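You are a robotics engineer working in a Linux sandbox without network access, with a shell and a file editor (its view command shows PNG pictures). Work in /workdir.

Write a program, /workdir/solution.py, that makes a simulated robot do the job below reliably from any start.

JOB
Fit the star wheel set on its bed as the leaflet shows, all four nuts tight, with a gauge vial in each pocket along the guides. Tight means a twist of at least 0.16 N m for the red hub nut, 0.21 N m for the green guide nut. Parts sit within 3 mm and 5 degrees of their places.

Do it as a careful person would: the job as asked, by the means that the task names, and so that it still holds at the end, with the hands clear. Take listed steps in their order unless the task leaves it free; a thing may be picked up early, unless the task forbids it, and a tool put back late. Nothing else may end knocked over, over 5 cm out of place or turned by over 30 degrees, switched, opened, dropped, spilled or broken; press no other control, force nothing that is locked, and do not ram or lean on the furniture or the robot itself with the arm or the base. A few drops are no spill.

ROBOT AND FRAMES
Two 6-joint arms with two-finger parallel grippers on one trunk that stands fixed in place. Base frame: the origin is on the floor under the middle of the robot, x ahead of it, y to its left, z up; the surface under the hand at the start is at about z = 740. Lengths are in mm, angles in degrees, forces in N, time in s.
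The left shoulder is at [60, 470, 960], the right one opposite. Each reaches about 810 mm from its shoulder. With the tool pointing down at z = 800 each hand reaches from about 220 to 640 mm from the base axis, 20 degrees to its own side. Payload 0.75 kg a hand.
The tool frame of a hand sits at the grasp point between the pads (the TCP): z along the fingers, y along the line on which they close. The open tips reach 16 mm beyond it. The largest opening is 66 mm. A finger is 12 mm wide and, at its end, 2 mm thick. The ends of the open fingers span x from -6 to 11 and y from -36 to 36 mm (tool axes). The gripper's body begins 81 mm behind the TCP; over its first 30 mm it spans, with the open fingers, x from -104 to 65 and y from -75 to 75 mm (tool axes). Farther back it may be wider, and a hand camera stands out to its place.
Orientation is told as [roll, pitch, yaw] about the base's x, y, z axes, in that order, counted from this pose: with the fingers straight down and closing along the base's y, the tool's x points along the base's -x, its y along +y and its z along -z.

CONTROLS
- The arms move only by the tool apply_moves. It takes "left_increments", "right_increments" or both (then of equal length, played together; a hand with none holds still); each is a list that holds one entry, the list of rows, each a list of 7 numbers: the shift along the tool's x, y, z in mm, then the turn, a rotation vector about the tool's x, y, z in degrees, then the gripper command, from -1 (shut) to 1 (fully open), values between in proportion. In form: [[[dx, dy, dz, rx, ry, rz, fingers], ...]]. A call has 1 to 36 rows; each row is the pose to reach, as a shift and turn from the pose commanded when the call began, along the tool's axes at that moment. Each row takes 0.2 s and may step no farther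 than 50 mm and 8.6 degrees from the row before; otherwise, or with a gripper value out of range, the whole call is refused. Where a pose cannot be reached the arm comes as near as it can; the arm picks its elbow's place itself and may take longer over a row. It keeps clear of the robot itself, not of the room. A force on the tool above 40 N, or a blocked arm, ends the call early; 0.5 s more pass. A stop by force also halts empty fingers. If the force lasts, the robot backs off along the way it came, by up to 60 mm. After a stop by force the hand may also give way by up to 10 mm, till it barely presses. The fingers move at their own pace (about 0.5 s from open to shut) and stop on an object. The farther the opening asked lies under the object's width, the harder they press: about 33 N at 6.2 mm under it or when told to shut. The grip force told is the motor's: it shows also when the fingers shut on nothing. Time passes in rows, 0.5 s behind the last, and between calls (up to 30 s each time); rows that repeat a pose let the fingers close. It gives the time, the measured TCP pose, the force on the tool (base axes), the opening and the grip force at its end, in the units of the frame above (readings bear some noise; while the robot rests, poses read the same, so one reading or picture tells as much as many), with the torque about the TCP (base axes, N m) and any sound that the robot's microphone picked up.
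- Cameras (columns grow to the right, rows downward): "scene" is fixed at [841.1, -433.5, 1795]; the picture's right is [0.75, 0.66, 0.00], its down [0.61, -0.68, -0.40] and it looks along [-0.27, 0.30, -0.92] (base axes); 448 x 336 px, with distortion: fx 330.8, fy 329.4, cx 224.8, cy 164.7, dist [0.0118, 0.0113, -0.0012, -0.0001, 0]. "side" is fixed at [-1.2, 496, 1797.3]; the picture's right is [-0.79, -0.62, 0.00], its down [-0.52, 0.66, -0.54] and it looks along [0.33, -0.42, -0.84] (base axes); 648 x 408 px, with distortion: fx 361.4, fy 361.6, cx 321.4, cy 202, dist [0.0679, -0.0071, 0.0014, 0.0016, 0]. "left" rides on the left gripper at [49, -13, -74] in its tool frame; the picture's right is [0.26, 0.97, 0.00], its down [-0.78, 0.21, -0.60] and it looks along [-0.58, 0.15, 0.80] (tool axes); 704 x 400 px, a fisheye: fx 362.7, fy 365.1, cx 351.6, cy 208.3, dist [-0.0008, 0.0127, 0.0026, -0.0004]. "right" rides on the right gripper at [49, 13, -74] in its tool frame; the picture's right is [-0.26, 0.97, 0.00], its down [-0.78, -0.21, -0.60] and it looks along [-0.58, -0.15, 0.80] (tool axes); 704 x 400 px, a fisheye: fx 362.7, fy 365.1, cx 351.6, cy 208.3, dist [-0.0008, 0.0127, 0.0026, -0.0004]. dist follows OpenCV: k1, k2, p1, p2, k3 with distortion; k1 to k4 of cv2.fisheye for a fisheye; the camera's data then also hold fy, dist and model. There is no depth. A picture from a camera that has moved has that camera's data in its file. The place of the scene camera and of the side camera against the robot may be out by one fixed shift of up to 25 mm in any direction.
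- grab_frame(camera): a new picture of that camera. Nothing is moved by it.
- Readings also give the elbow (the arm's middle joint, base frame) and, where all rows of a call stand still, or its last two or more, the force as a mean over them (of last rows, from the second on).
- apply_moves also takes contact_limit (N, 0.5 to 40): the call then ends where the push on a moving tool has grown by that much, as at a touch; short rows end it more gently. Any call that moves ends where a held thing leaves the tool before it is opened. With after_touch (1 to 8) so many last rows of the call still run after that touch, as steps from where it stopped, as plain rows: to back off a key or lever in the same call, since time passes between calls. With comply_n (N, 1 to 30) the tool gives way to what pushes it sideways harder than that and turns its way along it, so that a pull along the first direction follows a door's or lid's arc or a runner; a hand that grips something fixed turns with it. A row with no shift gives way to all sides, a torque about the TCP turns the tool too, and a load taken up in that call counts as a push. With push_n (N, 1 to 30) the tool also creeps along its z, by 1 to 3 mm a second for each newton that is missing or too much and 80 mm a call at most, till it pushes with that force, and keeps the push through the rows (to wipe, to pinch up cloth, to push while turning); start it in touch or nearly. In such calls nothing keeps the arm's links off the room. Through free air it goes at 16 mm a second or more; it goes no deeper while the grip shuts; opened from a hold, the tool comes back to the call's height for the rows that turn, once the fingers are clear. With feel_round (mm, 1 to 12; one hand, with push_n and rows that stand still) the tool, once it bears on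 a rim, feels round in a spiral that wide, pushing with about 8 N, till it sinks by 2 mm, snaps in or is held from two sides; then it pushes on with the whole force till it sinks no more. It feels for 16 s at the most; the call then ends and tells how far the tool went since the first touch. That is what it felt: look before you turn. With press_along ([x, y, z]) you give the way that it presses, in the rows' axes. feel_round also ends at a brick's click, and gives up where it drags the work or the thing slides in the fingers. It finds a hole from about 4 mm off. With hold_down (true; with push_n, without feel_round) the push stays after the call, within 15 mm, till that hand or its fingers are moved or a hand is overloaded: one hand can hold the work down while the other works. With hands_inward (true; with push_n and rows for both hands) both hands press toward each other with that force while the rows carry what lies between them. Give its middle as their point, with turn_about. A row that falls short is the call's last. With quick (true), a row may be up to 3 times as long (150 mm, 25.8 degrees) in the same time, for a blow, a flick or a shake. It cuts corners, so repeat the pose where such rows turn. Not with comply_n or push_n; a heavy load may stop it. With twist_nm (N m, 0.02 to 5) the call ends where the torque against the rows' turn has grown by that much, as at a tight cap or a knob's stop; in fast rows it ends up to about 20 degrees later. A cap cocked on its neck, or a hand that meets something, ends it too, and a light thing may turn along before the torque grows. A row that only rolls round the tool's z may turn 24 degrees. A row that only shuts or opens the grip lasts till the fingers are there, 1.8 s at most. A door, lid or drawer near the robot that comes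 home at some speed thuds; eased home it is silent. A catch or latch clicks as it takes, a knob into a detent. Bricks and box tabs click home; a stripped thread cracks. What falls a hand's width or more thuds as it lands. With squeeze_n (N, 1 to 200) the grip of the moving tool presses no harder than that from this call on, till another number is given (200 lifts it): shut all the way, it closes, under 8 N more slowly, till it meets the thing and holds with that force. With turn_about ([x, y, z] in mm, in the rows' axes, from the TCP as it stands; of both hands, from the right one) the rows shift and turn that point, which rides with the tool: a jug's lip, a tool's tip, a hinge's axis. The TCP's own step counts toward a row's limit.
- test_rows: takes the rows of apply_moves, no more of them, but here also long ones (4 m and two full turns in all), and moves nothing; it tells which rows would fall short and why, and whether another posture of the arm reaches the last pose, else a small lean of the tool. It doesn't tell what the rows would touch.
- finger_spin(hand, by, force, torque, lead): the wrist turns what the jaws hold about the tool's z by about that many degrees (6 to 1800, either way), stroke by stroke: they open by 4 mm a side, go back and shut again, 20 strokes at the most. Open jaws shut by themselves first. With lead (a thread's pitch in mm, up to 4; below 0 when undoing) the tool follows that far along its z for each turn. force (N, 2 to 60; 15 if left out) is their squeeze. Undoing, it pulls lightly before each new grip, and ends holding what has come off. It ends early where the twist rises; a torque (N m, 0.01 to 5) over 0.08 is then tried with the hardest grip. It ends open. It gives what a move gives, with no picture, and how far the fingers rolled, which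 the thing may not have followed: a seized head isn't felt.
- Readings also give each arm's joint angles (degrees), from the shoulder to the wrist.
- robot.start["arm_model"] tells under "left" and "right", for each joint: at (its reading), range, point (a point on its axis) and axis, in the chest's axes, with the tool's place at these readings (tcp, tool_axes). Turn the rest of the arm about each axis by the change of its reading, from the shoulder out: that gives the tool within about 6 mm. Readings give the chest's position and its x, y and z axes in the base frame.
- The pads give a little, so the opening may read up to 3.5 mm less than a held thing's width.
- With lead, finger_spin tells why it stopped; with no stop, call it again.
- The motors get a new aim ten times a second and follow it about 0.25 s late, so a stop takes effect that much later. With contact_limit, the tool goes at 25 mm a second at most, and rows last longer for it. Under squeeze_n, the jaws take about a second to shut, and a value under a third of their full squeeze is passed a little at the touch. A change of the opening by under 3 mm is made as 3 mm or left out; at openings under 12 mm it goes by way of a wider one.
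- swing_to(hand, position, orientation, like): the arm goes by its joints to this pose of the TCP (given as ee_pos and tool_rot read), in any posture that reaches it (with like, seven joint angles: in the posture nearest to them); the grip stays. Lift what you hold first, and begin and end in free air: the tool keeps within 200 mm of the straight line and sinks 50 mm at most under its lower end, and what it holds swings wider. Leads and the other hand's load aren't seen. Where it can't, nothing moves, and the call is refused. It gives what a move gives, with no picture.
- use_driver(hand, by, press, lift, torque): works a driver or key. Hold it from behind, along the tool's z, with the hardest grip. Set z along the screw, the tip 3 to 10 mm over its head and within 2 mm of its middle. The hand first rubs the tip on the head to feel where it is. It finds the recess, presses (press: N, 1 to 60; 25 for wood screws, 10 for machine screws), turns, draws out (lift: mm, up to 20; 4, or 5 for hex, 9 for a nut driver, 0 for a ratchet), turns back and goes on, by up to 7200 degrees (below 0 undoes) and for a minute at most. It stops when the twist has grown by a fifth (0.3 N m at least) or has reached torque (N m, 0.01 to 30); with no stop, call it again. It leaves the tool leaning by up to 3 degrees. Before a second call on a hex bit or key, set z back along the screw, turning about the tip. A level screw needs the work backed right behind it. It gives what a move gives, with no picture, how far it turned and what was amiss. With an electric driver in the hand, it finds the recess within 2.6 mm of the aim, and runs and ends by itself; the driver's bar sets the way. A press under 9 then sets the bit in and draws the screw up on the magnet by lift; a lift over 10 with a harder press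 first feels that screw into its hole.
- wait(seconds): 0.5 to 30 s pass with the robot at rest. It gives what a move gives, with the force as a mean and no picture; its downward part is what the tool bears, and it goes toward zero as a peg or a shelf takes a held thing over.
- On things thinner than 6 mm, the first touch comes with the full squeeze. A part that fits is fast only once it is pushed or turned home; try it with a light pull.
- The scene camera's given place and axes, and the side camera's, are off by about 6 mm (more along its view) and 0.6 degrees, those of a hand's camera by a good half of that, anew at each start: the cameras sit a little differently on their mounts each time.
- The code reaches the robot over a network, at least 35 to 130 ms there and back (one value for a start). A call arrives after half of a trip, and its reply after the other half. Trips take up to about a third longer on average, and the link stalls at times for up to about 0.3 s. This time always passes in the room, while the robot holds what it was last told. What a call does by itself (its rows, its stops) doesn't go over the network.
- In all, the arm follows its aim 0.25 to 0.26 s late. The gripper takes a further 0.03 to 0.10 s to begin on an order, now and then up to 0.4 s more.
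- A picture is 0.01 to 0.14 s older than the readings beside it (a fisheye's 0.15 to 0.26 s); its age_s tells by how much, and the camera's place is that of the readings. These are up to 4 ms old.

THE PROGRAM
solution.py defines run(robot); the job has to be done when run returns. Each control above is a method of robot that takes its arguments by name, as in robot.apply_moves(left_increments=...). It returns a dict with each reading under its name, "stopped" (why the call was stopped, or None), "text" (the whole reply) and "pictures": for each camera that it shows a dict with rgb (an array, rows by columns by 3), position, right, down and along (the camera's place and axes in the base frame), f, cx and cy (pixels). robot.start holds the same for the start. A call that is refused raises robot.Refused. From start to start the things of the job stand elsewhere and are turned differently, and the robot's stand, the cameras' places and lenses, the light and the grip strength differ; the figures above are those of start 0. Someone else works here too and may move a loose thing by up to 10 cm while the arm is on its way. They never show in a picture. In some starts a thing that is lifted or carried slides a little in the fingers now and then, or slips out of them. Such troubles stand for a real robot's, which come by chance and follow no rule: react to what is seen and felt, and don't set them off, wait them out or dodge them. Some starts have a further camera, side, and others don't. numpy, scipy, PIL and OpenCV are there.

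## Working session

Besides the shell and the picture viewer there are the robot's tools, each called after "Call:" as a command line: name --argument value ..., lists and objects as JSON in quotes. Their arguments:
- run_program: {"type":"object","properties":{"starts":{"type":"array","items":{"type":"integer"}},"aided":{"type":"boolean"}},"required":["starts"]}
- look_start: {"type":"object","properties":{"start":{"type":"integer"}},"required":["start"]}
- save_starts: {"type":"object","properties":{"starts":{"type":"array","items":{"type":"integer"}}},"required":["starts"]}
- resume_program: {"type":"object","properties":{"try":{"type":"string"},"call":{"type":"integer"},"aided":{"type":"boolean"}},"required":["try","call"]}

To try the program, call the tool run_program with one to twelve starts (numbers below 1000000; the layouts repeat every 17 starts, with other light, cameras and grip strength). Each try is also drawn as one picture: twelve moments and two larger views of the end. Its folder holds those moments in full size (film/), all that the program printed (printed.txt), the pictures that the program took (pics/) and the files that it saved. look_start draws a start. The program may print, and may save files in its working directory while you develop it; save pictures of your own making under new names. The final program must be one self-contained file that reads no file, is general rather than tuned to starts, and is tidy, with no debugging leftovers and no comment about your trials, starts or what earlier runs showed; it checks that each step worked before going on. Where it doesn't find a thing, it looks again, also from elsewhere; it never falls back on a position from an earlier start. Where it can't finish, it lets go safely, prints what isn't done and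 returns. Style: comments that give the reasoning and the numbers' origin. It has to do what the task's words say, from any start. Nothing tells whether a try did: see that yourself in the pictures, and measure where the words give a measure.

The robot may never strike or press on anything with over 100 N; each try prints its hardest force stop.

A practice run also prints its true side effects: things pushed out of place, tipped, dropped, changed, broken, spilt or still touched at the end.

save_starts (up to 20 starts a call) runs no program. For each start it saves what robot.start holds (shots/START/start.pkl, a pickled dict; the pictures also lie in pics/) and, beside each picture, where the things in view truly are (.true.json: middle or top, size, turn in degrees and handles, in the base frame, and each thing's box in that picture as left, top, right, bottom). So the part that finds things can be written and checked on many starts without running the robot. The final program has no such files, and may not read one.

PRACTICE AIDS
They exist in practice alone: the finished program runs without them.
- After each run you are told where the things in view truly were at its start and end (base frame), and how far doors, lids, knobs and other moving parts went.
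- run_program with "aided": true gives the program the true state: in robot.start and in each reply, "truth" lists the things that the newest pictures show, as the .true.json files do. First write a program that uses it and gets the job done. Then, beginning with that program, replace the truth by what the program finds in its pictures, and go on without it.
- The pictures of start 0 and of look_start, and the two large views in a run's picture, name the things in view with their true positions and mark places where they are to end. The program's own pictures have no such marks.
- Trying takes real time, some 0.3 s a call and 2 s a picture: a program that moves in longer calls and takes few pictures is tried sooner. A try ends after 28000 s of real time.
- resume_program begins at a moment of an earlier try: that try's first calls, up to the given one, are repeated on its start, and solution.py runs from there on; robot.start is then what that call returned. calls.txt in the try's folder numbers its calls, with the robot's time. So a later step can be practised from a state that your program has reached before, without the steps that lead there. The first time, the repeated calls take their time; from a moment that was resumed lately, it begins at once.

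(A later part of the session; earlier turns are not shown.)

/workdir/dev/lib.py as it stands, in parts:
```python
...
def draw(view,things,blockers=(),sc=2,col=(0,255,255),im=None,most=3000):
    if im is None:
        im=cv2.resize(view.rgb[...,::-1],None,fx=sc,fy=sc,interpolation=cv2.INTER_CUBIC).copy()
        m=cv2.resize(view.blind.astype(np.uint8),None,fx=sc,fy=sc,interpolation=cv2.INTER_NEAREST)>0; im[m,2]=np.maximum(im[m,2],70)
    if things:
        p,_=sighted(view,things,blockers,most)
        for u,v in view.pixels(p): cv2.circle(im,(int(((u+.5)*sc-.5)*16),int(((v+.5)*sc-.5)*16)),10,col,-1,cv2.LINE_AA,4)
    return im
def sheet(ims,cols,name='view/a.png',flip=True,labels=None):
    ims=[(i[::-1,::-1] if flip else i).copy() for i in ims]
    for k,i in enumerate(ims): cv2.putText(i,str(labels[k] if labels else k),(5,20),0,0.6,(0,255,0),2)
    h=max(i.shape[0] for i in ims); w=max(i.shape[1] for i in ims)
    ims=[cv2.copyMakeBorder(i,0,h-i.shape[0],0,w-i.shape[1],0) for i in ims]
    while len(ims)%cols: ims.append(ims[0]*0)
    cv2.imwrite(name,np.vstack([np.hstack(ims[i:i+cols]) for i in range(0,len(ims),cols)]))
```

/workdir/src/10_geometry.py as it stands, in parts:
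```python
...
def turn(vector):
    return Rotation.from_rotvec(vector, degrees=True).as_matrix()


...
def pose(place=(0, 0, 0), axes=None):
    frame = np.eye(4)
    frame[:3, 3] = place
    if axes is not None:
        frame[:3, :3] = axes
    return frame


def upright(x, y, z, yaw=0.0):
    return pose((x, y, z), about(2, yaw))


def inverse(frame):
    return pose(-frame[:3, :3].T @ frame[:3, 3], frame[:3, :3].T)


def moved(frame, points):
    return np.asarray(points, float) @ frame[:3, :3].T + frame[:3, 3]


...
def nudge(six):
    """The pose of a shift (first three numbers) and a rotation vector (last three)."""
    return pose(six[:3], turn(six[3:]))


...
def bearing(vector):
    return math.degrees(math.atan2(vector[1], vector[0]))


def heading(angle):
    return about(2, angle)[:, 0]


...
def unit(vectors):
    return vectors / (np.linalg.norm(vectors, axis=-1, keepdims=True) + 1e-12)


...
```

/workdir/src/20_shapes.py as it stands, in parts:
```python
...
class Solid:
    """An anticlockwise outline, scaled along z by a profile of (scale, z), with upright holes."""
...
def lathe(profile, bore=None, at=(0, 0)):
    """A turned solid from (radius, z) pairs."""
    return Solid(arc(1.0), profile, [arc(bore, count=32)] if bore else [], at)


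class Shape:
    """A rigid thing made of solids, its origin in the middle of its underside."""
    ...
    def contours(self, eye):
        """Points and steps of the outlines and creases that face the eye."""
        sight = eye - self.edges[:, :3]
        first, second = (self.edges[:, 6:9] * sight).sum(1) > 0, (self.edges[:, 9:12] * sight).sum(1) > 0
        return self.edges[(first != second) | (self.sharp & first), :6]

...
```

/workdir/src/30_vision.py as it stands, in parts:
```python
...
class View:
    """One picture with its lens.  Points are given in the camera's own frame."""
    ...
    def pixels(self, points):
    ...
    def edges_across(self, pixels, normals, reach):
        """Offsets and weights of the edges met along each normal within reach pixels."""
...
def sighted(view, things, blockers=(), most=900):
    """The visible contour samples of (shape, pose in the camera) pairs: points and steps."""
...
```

View /workdir/view/a.png

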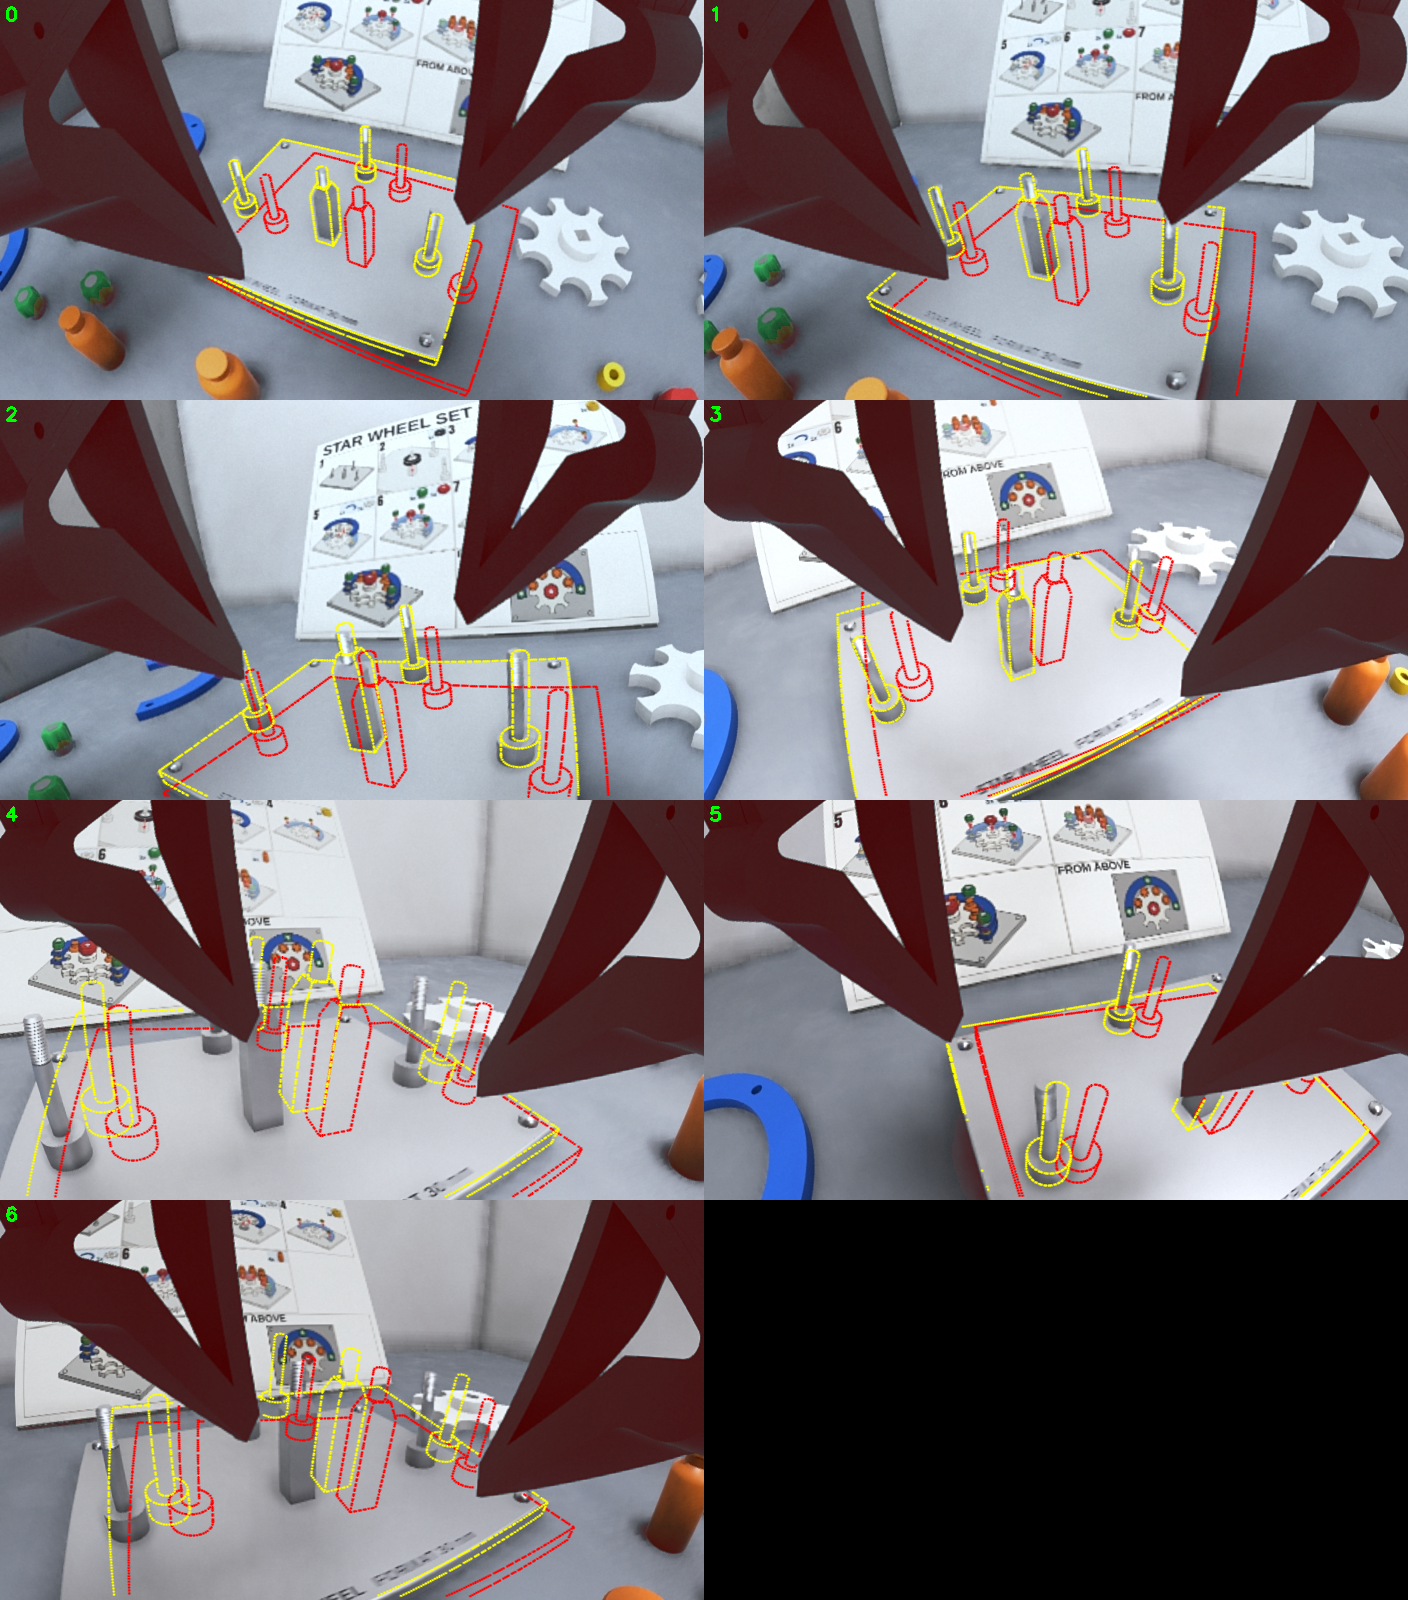

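```bash
cd /workdir && cat >> dev/lib.py <<'E'
from scipy.spatial import cKDTree
def darkview(pic):
    v=View(pic); v.blind=cv2.dilate((v.smooth.max(2)<62).astype(np.uint8),np.ones((7,7)))>0; return v
def shapefit(make,G,free,views,poses,sig,rounds=4,extra=None,gs=None,verbose=True,widths=None):
    """make(G)->list of (shape, pose); joint fit of dimensions and poses"""
    G=dict(G); G0=dict(G); poses=list(poses); P0=list(poses)
    for it in range(rounds):
        width=(widths or [2.5,2,1.5,1,1,.8,.8,.8,.8,.8])[it]
        base=make(G); var=[make({**G,k:G[k]+0.1}) for k in free]
        n=len(free); H=np.zeros((n+6*len(views),)*2); b=np.zeros(len(H)); sh=[]
        for i,(v,T) in enumerate(zip(views,poses)):
            p,st=sighted(v,[(s,T@f) for s,f in base],most=2500)
            px=v.pixels(p); nr=unit(v.pixels(p+.1*st)-px)[:,::-1]*(-1,1)
            off,w=v.edges_across(px,nr,int(3*width)+1); pull=w*np.exp(-.5*(off/width)**2); tr=pull.sum(1)/(pull.sum(1)+.15); tg=(pull*off).sum(1)/(pull.sum(1)+1e-9)
            sh.append((w*np.exp(-.5*off**2)).max(1).mean())
            J=np.zeros((len(p),len(H))); po=moved(inverse(T),p); so=unit(st@T[:3,:3])
            for k,th in enumerate(var):
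                c=np.vstack([np.c_[moved(f,e[:,:3]),e[:,3:]@f[:3,:3].T] for s,f in th for e in [s.contours(inverse(T@f)[:3,3])]]); t=unit(c[:,3:])
                feat=lambda P,t: np.c_[P,2*(t[:,[0,1,2,0,0,1]]*t[:,[0,1,2,1,2,2]])]
                j=cKDTree(feat(c[:,:3],t)).query(feat(po,so))[1]; d=c[j,:3]-po; d-=t[j]*(d*t[j]).sum(1)[:,None]; d[np.linalg.norm(d,axis=1)>.45]=0
                J[:,k]=((v.pixels(moved(T,po+d))-px)*nr).sum(1)/.1
            for k in range(6): J[:,n+6*i+k]=((v.pixels(moved(T@nudge(.01*np.eye(6)[k]),po))-px)*nr).sum(1)/.01
            W=J.T*(tr*.2/width**2); H+=W@J; b+=W@tg
            s=slice(n+6*i,n+6*i+6); H[s,s]+=np.diag(1/np.array(sig)**2); b[s]-=gap(inverse(P0[i])@T,np.eye(4))/np.array(sig)**2
        for k,name in enumerate(free): s=(gs or {}).get(name,3.); H[k,k]+=1/s**2; b[k]-=(G[name]-G0[name])/s**2
        x=np.linalg.solve(H,b); sd=np.sqrt(np.diag(np.linalg.inv(H)))
        for k,name in enumerate(free): G[name]+=x[k]
        poses=[T@nudge(x[n+6*i:n+6*i+6]) for i,T in enumerate(poses)]
    if verbose: print(' '.join(f"{k}={G[k]:.2f}({sd[i]:.2f})" for i,k in enumerate(free)),'share',np.array(sh))
    return G,poses
E
cat > dev/t.py <<'E'
exec(open('dev/lib.py').read())
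def bed(g):
    posts=[(0,g['R']),(g['Rx'],0),(0,-g['R'])]
    S=[Solid(box(g['x0'],g['x1'],-g['hy'],g['hy']),[(1,-g['th']),(1,0)],spacing=1.5)]
    for p in posts:
        S+= [lathe([(g['rs'],0),(g['rs'],g['hs'])],at=p), lathe([(g['rp'],g['hs']),(g['rp'],g['hp']-1),(g['rp']-1,g['hp'])],at=p)]
    S+=[Solid(box(-1,1,-1,1),[(g['a'],0),(g['a'],g['ha']),(g['b'],g['hb'])]), lathe([(g['rt'],g['hb']),(g['rt'],g['ht']-1),(g['rt']-1,g['ht'])])]
    return [(Shape(*S),np.eye(4))]
G=dict(R=88,Rx=88,x0=-76,x1=116,hy=118,th=10,rs=10,hs=12,rp=4,hp=58,a=7.5,ha=52,b=5,hb=60,rt=4,ht=75)
L=[e for e in pickle.load(open('runs/008_start0/log.pkl','rb')) if e['tag']=='bed']+[e for e in pickle.load(open('runs/006_start0/log.pkl','rb')) if e['tag']=='bed'][:7]
V=[darkview(e['pic']) for e in L]
for it in range(3):
    B=bed(G); P=[]; VV=[]; LL=[]
    for v,e in zip(V,L):
        f=fit(v,B,inverse(v.told)@upright(610,36,752,3),[8,8,8,2,2,2],pivot=pose((0,0,90)),search=40,tries=6)
        if f.share>.35: P.append(f.pose); VV.append(v); LL.append(e)
    G,P=shapefit(bed,G,[k for k in G if k!='R'],VV,P,[20]*6,rounds=5)
for v,T,e in zip(VV,P,LL): print(e['side'],gap(v.told@T,upright(610,36,752,0)))
sheet([draw(VV[i],[(bed(G)[0][0],P[i])],sc=2,most=500)[60:,300:1200] for i in (2,4,9,10)],2)
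E
python3 dev/t.py
```

```text
Rx=89.18(0.20) x0=-76.83(0.12) x1=115.96(0.33) hy=120.33(0.11) th=9.66(0.16) rs=10.01(0.06) hs=12.67(0.13) rp=3.89(0.04) hp=60.13(0.24) a=7.03(0.05) ha=48.63(0.77) b=4.04(0.19) hb=59.52(0.28) rt=3.01(0.11) ht=73.92(0.36) share [0.69 0.62 0.67 0.53 0.68 0.7  0.45 0.69 0.38 0.61 0.64]
Rx=88.45(0.20) x0=-78.25(0.12) x1=115.02(0.32) hy=120.10(0.10) th=9.51(0.15) rs=9.99(0.06) hs=12.46(0.13) rp=3.87(0.04) hp=59.85(0.22) a=7.04(0.05) ha=47.73(0.63) b=4.13(0.17) hb=56.24(0.25) rt=2.91(0.10) ht=72.01(0.34) share [0.66 0.54 0.71 0.63 0.78 0.73 0.49 0.76 0.41 0.58 0.69]
Rx=88.05(0.19) x0=-79.67(0.11) x1=114.61(0.31) hy=119.98(0.10) th=10.09(0.15) rs=9.95(0.06) hs=12.64(0.12) rp=3.88(0.04) hp=60.23(0.21) a=7.03(0.05) ha=47.62(0.65) b=4.22(0.16) hb=55.45(0.22) rt=2.77(0.10) ht=72.65(0.34) share [0.52 0.67 0.74 0.76 0.79 0.75 0.46 0.81 0.46 0.55 0.74]
right [ 6.65 10.51  1.05  1.12 -0.33  4.47]
right [ 6.63  0.54  5.34  0.07 -1.77  3.11]
right [ 9.99 -6.2   7.15 -0.64 -2.36  2.28]
left [-6.04 -6.48 -2.82 -5.04  4.07  3.07]
left [ -5.35 -14.87   5.36  -5.56   3.83   2.76]
left [ -4.83 -11.7    4.32  -5.66   3.97   2.22]
left [27.01 -2.86  2.04  0.75 12.68 -2.23]
left [ -0.13 -11.47  10.08  -5.74   3.43   2.73]
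left [ 5.45  5.37 -2.49 -3.88  1.16  3.74]
left [18.45 19.42  5.09 -4.15 -2.64  5.57]
left [12.04 -7.33 24.38 -5.92  2.39  3.59]
```

View /workdir/view/a.png

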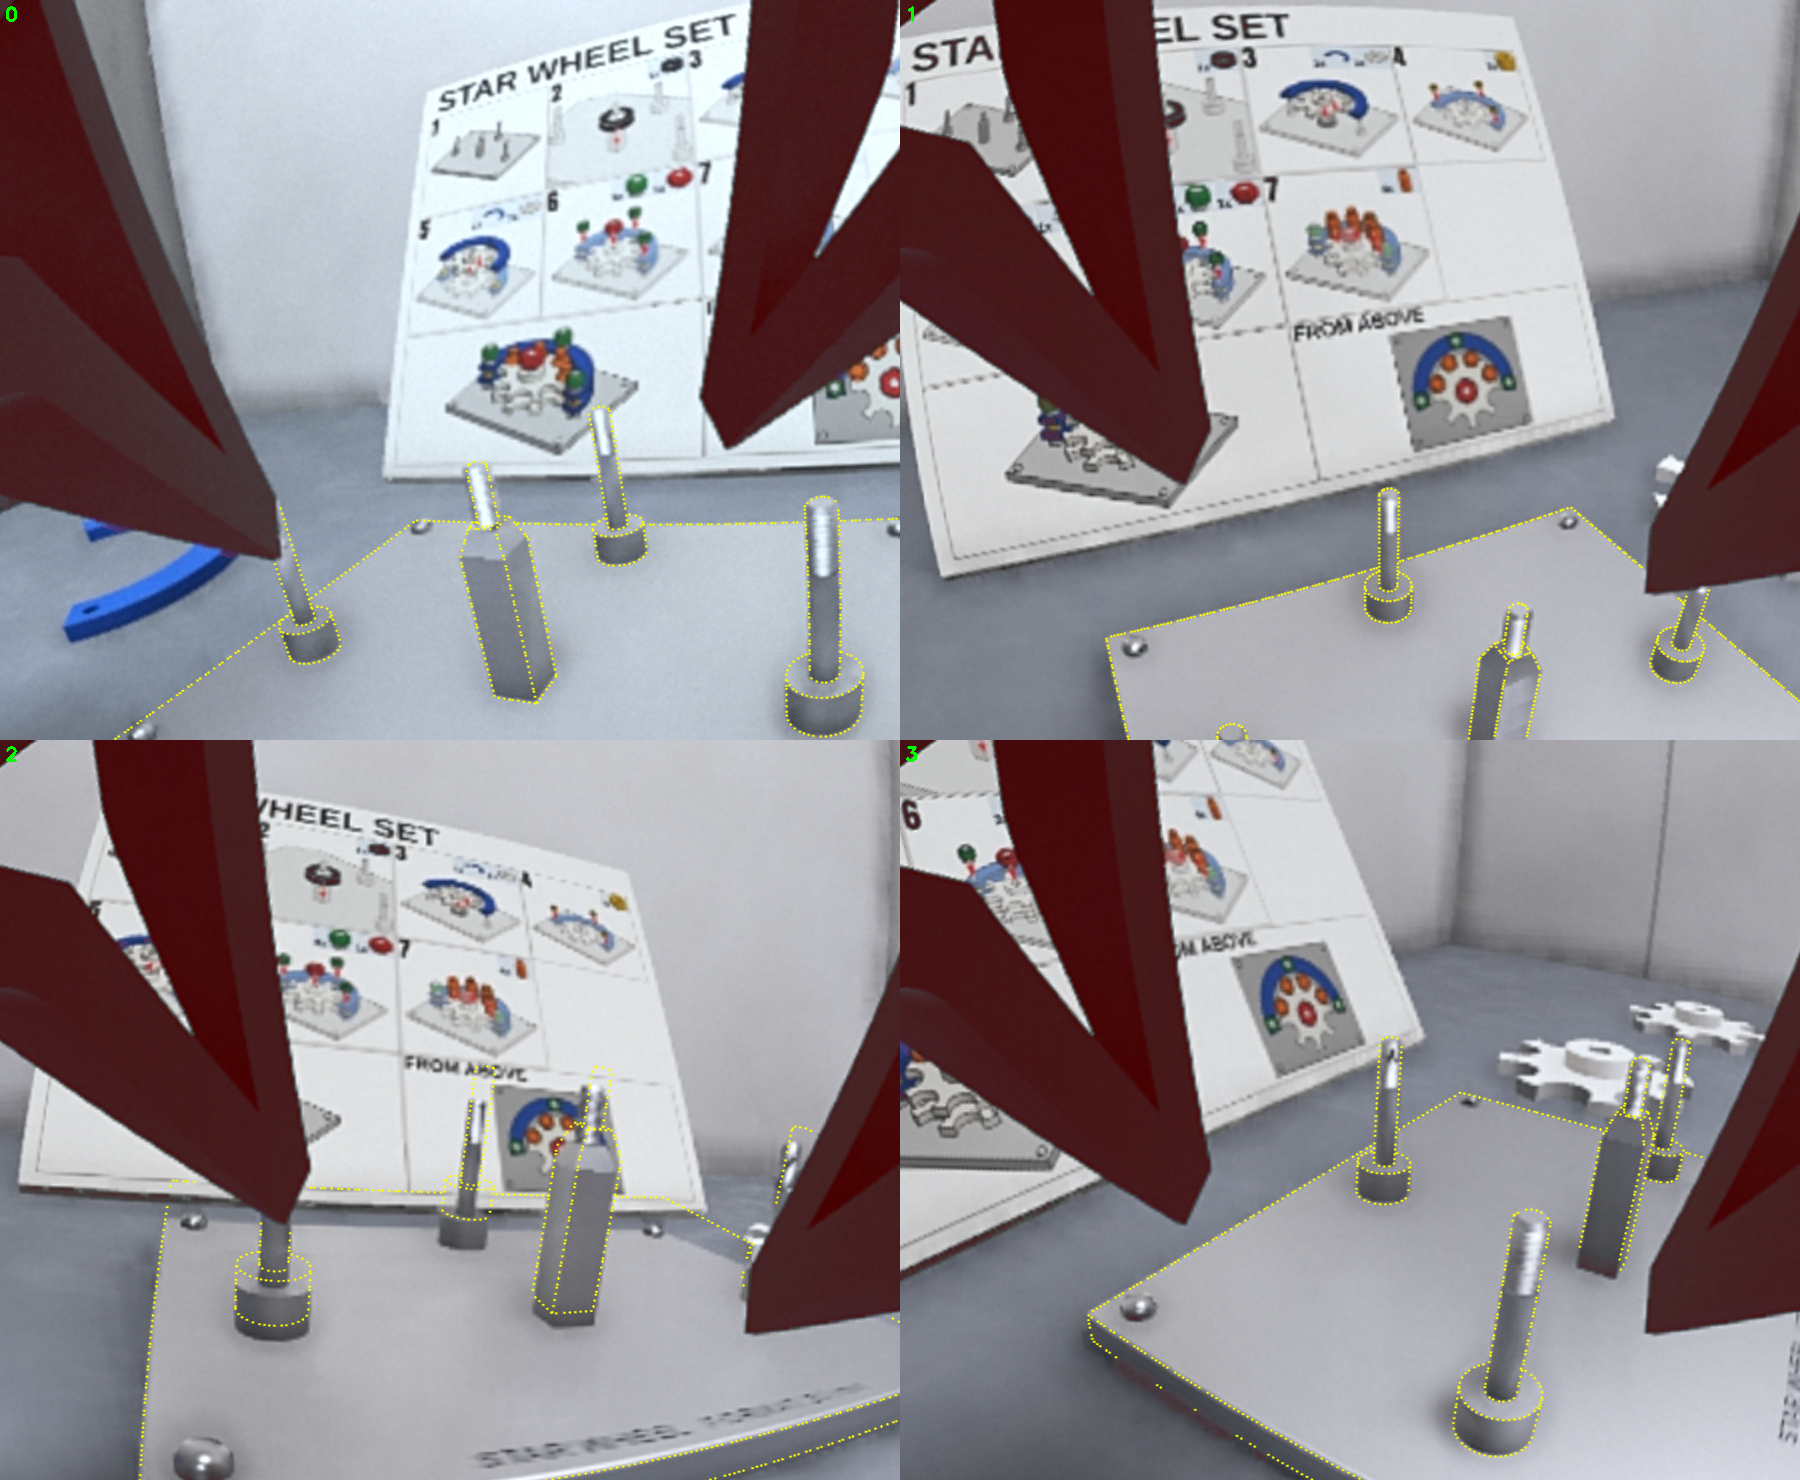

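```bash
cd /workdir && cat > dev/t.py <<'E'
exec(open('dev/lib.py').read())
I=np.eye(4)
def wheel(g):
    R,c,r=g['R'],g['c'],g['r']; a=np.degrees(np.arccos((R*R+c*c-r*r)/(2*R*c))); b=np.degrees(np.arccos((r*r+c*c-R*R)/(2*r*c)))
    o=np.vstack([np.vstack([arc(R,45*k-22.5+a,45*k+22.5-a,count=4)[:-1],arc(r,45*k+22.5+180+b,45*k+22.5+180-b,c*heading(45*k+22.5)[:2],count=15)[:-1]]) for k in range(8)])
    h=box(-g['a'],g['a'],-g['a'],g['a'])
    return [(Shape(Solid(o,[(1,0),(1,g['h'])],[h]),Solid(arc(g['rb']),[(1,g['h']),(1,g['H'])],[h])),I)]
def guide(g):
    o=np.vstack([arc(g['ro'],-g['e'],g['e'],count=60),arc(g['ri'],g['e'],-g['e'],count=60)])
    return [(Shape(Solid(o,[(1,0),(1,g['h'])],[arc(g['rh'],middle=g['R']*heading(a)[:2],count=24) for a in(-90,0,90)])),I)]
def knob(g):
    t=np.arange(72)*5.; o=arc(1,count=72)*(1+g['l']*np.cos(np.radians(6*t))+g['l2']*np.cos(np.radians(12*t)))[:,None]
    return [(Shape(lathe([(g['rf'],0),(g['rf'],g['hf'])]),Solid(o,[(g['r'],g['hf']),(g['r'],g['H']-g['ch']),(g['r']-g['cr'],g['H'])]),lathe([(g['rt'],g['H']),(g['rt'],g['H']+.2)])),I)]
def ring(g): return [(Shape(lathe([(g['r'],0),(g['r'],g['h'])],g['b'])),I)]
def vial(g): return [(Shape(lathe([(g['r']-1,0),(g['r'],1.5),(g['r'],g['h1']),(g['r2'],g['h2']),(g['rn'],g['h3']),(g['rn'],g['h4'])]),lathe([(g['rc'],g['h4']),(g['rc'],g['H'])])),I)]
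L=pickle.load(open('runs/008_start0/log.pkl','rb'))
def truthpose(e,name,near):
    t=min([t for t in e['truth'] if t['name']==name],key=lambda t:np.hypot(*(np.array(t['centre'][:2])-near)))
    return t['centre'],t['yaw']
jobs=[('wheel',wheel,dict(R=64,c=56,r=16,a=7.5,h=10,H=22,rb=21),['R'],'star wheel',[(0,(649,-406)),(1,(649,-406)),(2,(683,-195)),(3,(683,-195)),(10,(683,-195))],0),
('guide',guide,dict(ro=100,ri=76,e=98,h=10,rh=4.6,R=88),['R'],'curved guide',[(13,(684,322)),(14,(684,322)),(15,(414,450)),(16,(414,450))],90),
('red',knob,dict(rf=12,hf=8,r=20,l=.06,l2=0,H=26,ch=2.5,cr=1.5,rt=7,),['H','l','l2'],'red hub nut',[(4,(516,-287)),(5,(516,-287))],0),
('green',knob,dict(rf=10,hf=8,r=13.4,l=.07,l2=0,H=26,ch=2.5,cr=1,rt=7),['H','l','l2'],'green guide nut',[(17,(503,301)),(20,(465,196)),(19,(465,196))],0),
('spacer',ring,dict(r=10,h=12,b=4.8),['h'],'post spacer',[(6,(333,-308)),(7,(333,-308)),(4,(556,-228))],0),
('collar',ring,dict(r=21,h=12,b=11),['h'],'shaft collar',[(9,(287,-154))],0),
('vial',vial,dict(r=15,h1=44,r2=13,h2=49,rn=8.5,h3=52,h4=57.5,rc=10,H=62),['r','H'],'gauge vial',[(19,(427,144)),(20,(427,144)),(20,(460,27))],0)]
ims=[]
for name,make,G,fixed,tn,obs,dy in jobs:
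    if len(sys.argv)>1 and name not in sys.argv[1:]: continue
    V=[];P=[];B=make(G)
    for i,near in obs:
        e=L[i]; v=darkview(e['pic']); c,yaw=truthpose(e,tn,near)
        if name=='collar': v.blind[:110]=False
        corr=turn([-5.5,3.9,0]) if e['side']=='left' else np.eye(3)
        if e['side']=='left': az=bearing(e['p']-[60,470,0]); corr=turn(-6.8*heading(az))
        told=pose(e['p'],corr)@pose(-e['p'])@v.told if 0 else pose(e['p'],corr.T)@pose(-e['p'])@v.told
        W=upright(c[0],c[1],740,yaw+dy)
        if name=='guide': W=W@pose((-42.5,0,0))
        f=max((fit(v,B,inverse(told)@W@upright(0,0,0,y),[8,8,8,2,2,4],search=70,tries=8) for y in ((0,30) if name in('red','green') else (0,))),key=lambda f:f.score)
        print(name,i,round(f.share,2),gap(told@f.pose,W)); V.append(v); P.append(f.pose)
    G,P=shapefit(make,G,[k for k in G if k not in fixed],V,P,[20,20,20,3,3,10],rounds=7,gs=dict(cr=.5,ch=1))
    for v,T in list(zip(V,P))[:2]:
        im=draw(v,[(make(G)[0][0],T)],sc=4,most=500); px=v.pixels(moved(T,make(G)[0][0].edges[:,:3]))*4; lo=np.maximum(px.min(0)-20,0).astype(int); hi=(px.max(0)+20).astype(int)
        im=im[lo[1]:hi[1],lo[0]:hi[0]]; s=min(480/im.shape[1],400/im.shape[0]); ims.append(cv2.resize(im,None,fx=s,fy=s,interpolation=cv2.INTER_AREA))
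sheet(ims,4)
E
python3 dev/t.py
```

```text
wheel 0 0.52 [ 1.6  -0.44  7.05  0.05 -1.72  2.45]
wheel 1 0.47 [-9.86 -9.81 -6.35 -2.8   2.3   0.71]
wheel 2 0.45 [ 6.91  4.81  2.78  0.1  -2.28  2.95]
wheel 3 0.49 [ 5.72 -2.14  7.95 -1.24 -2.52  1.2 ]
wheel 10 0.57 [16.65 20.7  -0.98  0.72 -1.2   4.  ]
c=57.99(0.06) r=16.03(0.03) a=7.28(0.10) h=9.78(0.06) H=21.87(0.08) rb=22.21(0.05) share [0.82 0.89 0.83 0.81 0.79]
guide 13 0.48 [-4.23  6.85 -1.87  0.27 -1.6   3.92]
guide 14 0.52 [-2.4  18.36  0.83  1.01 -0.9   4.97]
guide 15 0.61 [ -5.04 -10.04  -0.04   7.75  -5.19   1.38]
guide 16 0.52 [-1.62 13.46 -3.74  2.4  -3.    0.4 ]
ro=100.43(0.19) ri=73.87(0.15) e=99.19(0.11) h=9.57(0.09) rh=4.50(0.11) share [0.92 0.93 0.82 0.73]
red 4 0.77 [ 3.81  2.05  0.74  0.6  -1.15 32.57]
red 5 0.56 [ -0.69 -12.7   -7.04  -2.92   1.55  27.98]
rf=10.59(1.04) hf=9.68(1.17) r=20.25(1.39) ch=3.33(0.35) cr=1.70(0.17) rt=6.94(0.49) share [0.82 0.52]
green 17 0.76 [-4.73 -0.37  1.38  0.58 -0.03 34.79]
green 20 0.71 [ 2.2  26.61  9.11  1.04 -1.16 36.18]
green 19 0.81 [-11.08   4.74   4.59  -0.09   1.44  33.6 ]
rf=11.06(0.46) hf=9.16(0.36) r=14.00(0.27) ch=3.59(0.54) cr=1.58(0.12) rt=7.11(0.16) share [0.81 0.82 0.84]
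spacer 6 0.77 [ 2.13  3.04 -4.46  0.89 -1.33  0.04]
spacer 7 0.8 [ -7.74 -14.1   -6.42  -2.35  -0.7   -0.25]
spacer 4 0.84 [ 3.62  6.59 -1.81  2.34 -0.84  0.19]
r=10.67(0.32) b=4.62(0.17) share [0.88 0.91 0.91]
collar 9 0.76 [ 0.36  2.75  2.88  0.68 -1.57  0.25]
r=23.20(0.55) b=11.79(0.28) share [0.79]
vial 19 0.74 [-4.71  2.31  1.56  0.08 -1.16  0.39]
vial 20 0.57 [ 6.89 25.83  5.37  4.11  0.9  -0.57]
vial 20 0.65 [28.1  24.06  2.02  1.49 -2.45 -0.25]
h1=41.92(1.20) r2=13.58(0.30) h2=48.69(0.54) rn=8.38(0.16) h3=52.75(0.21) h4=58.51(0.19) rc=9.77(0.14) share [0.73 0.62 0.76]
```

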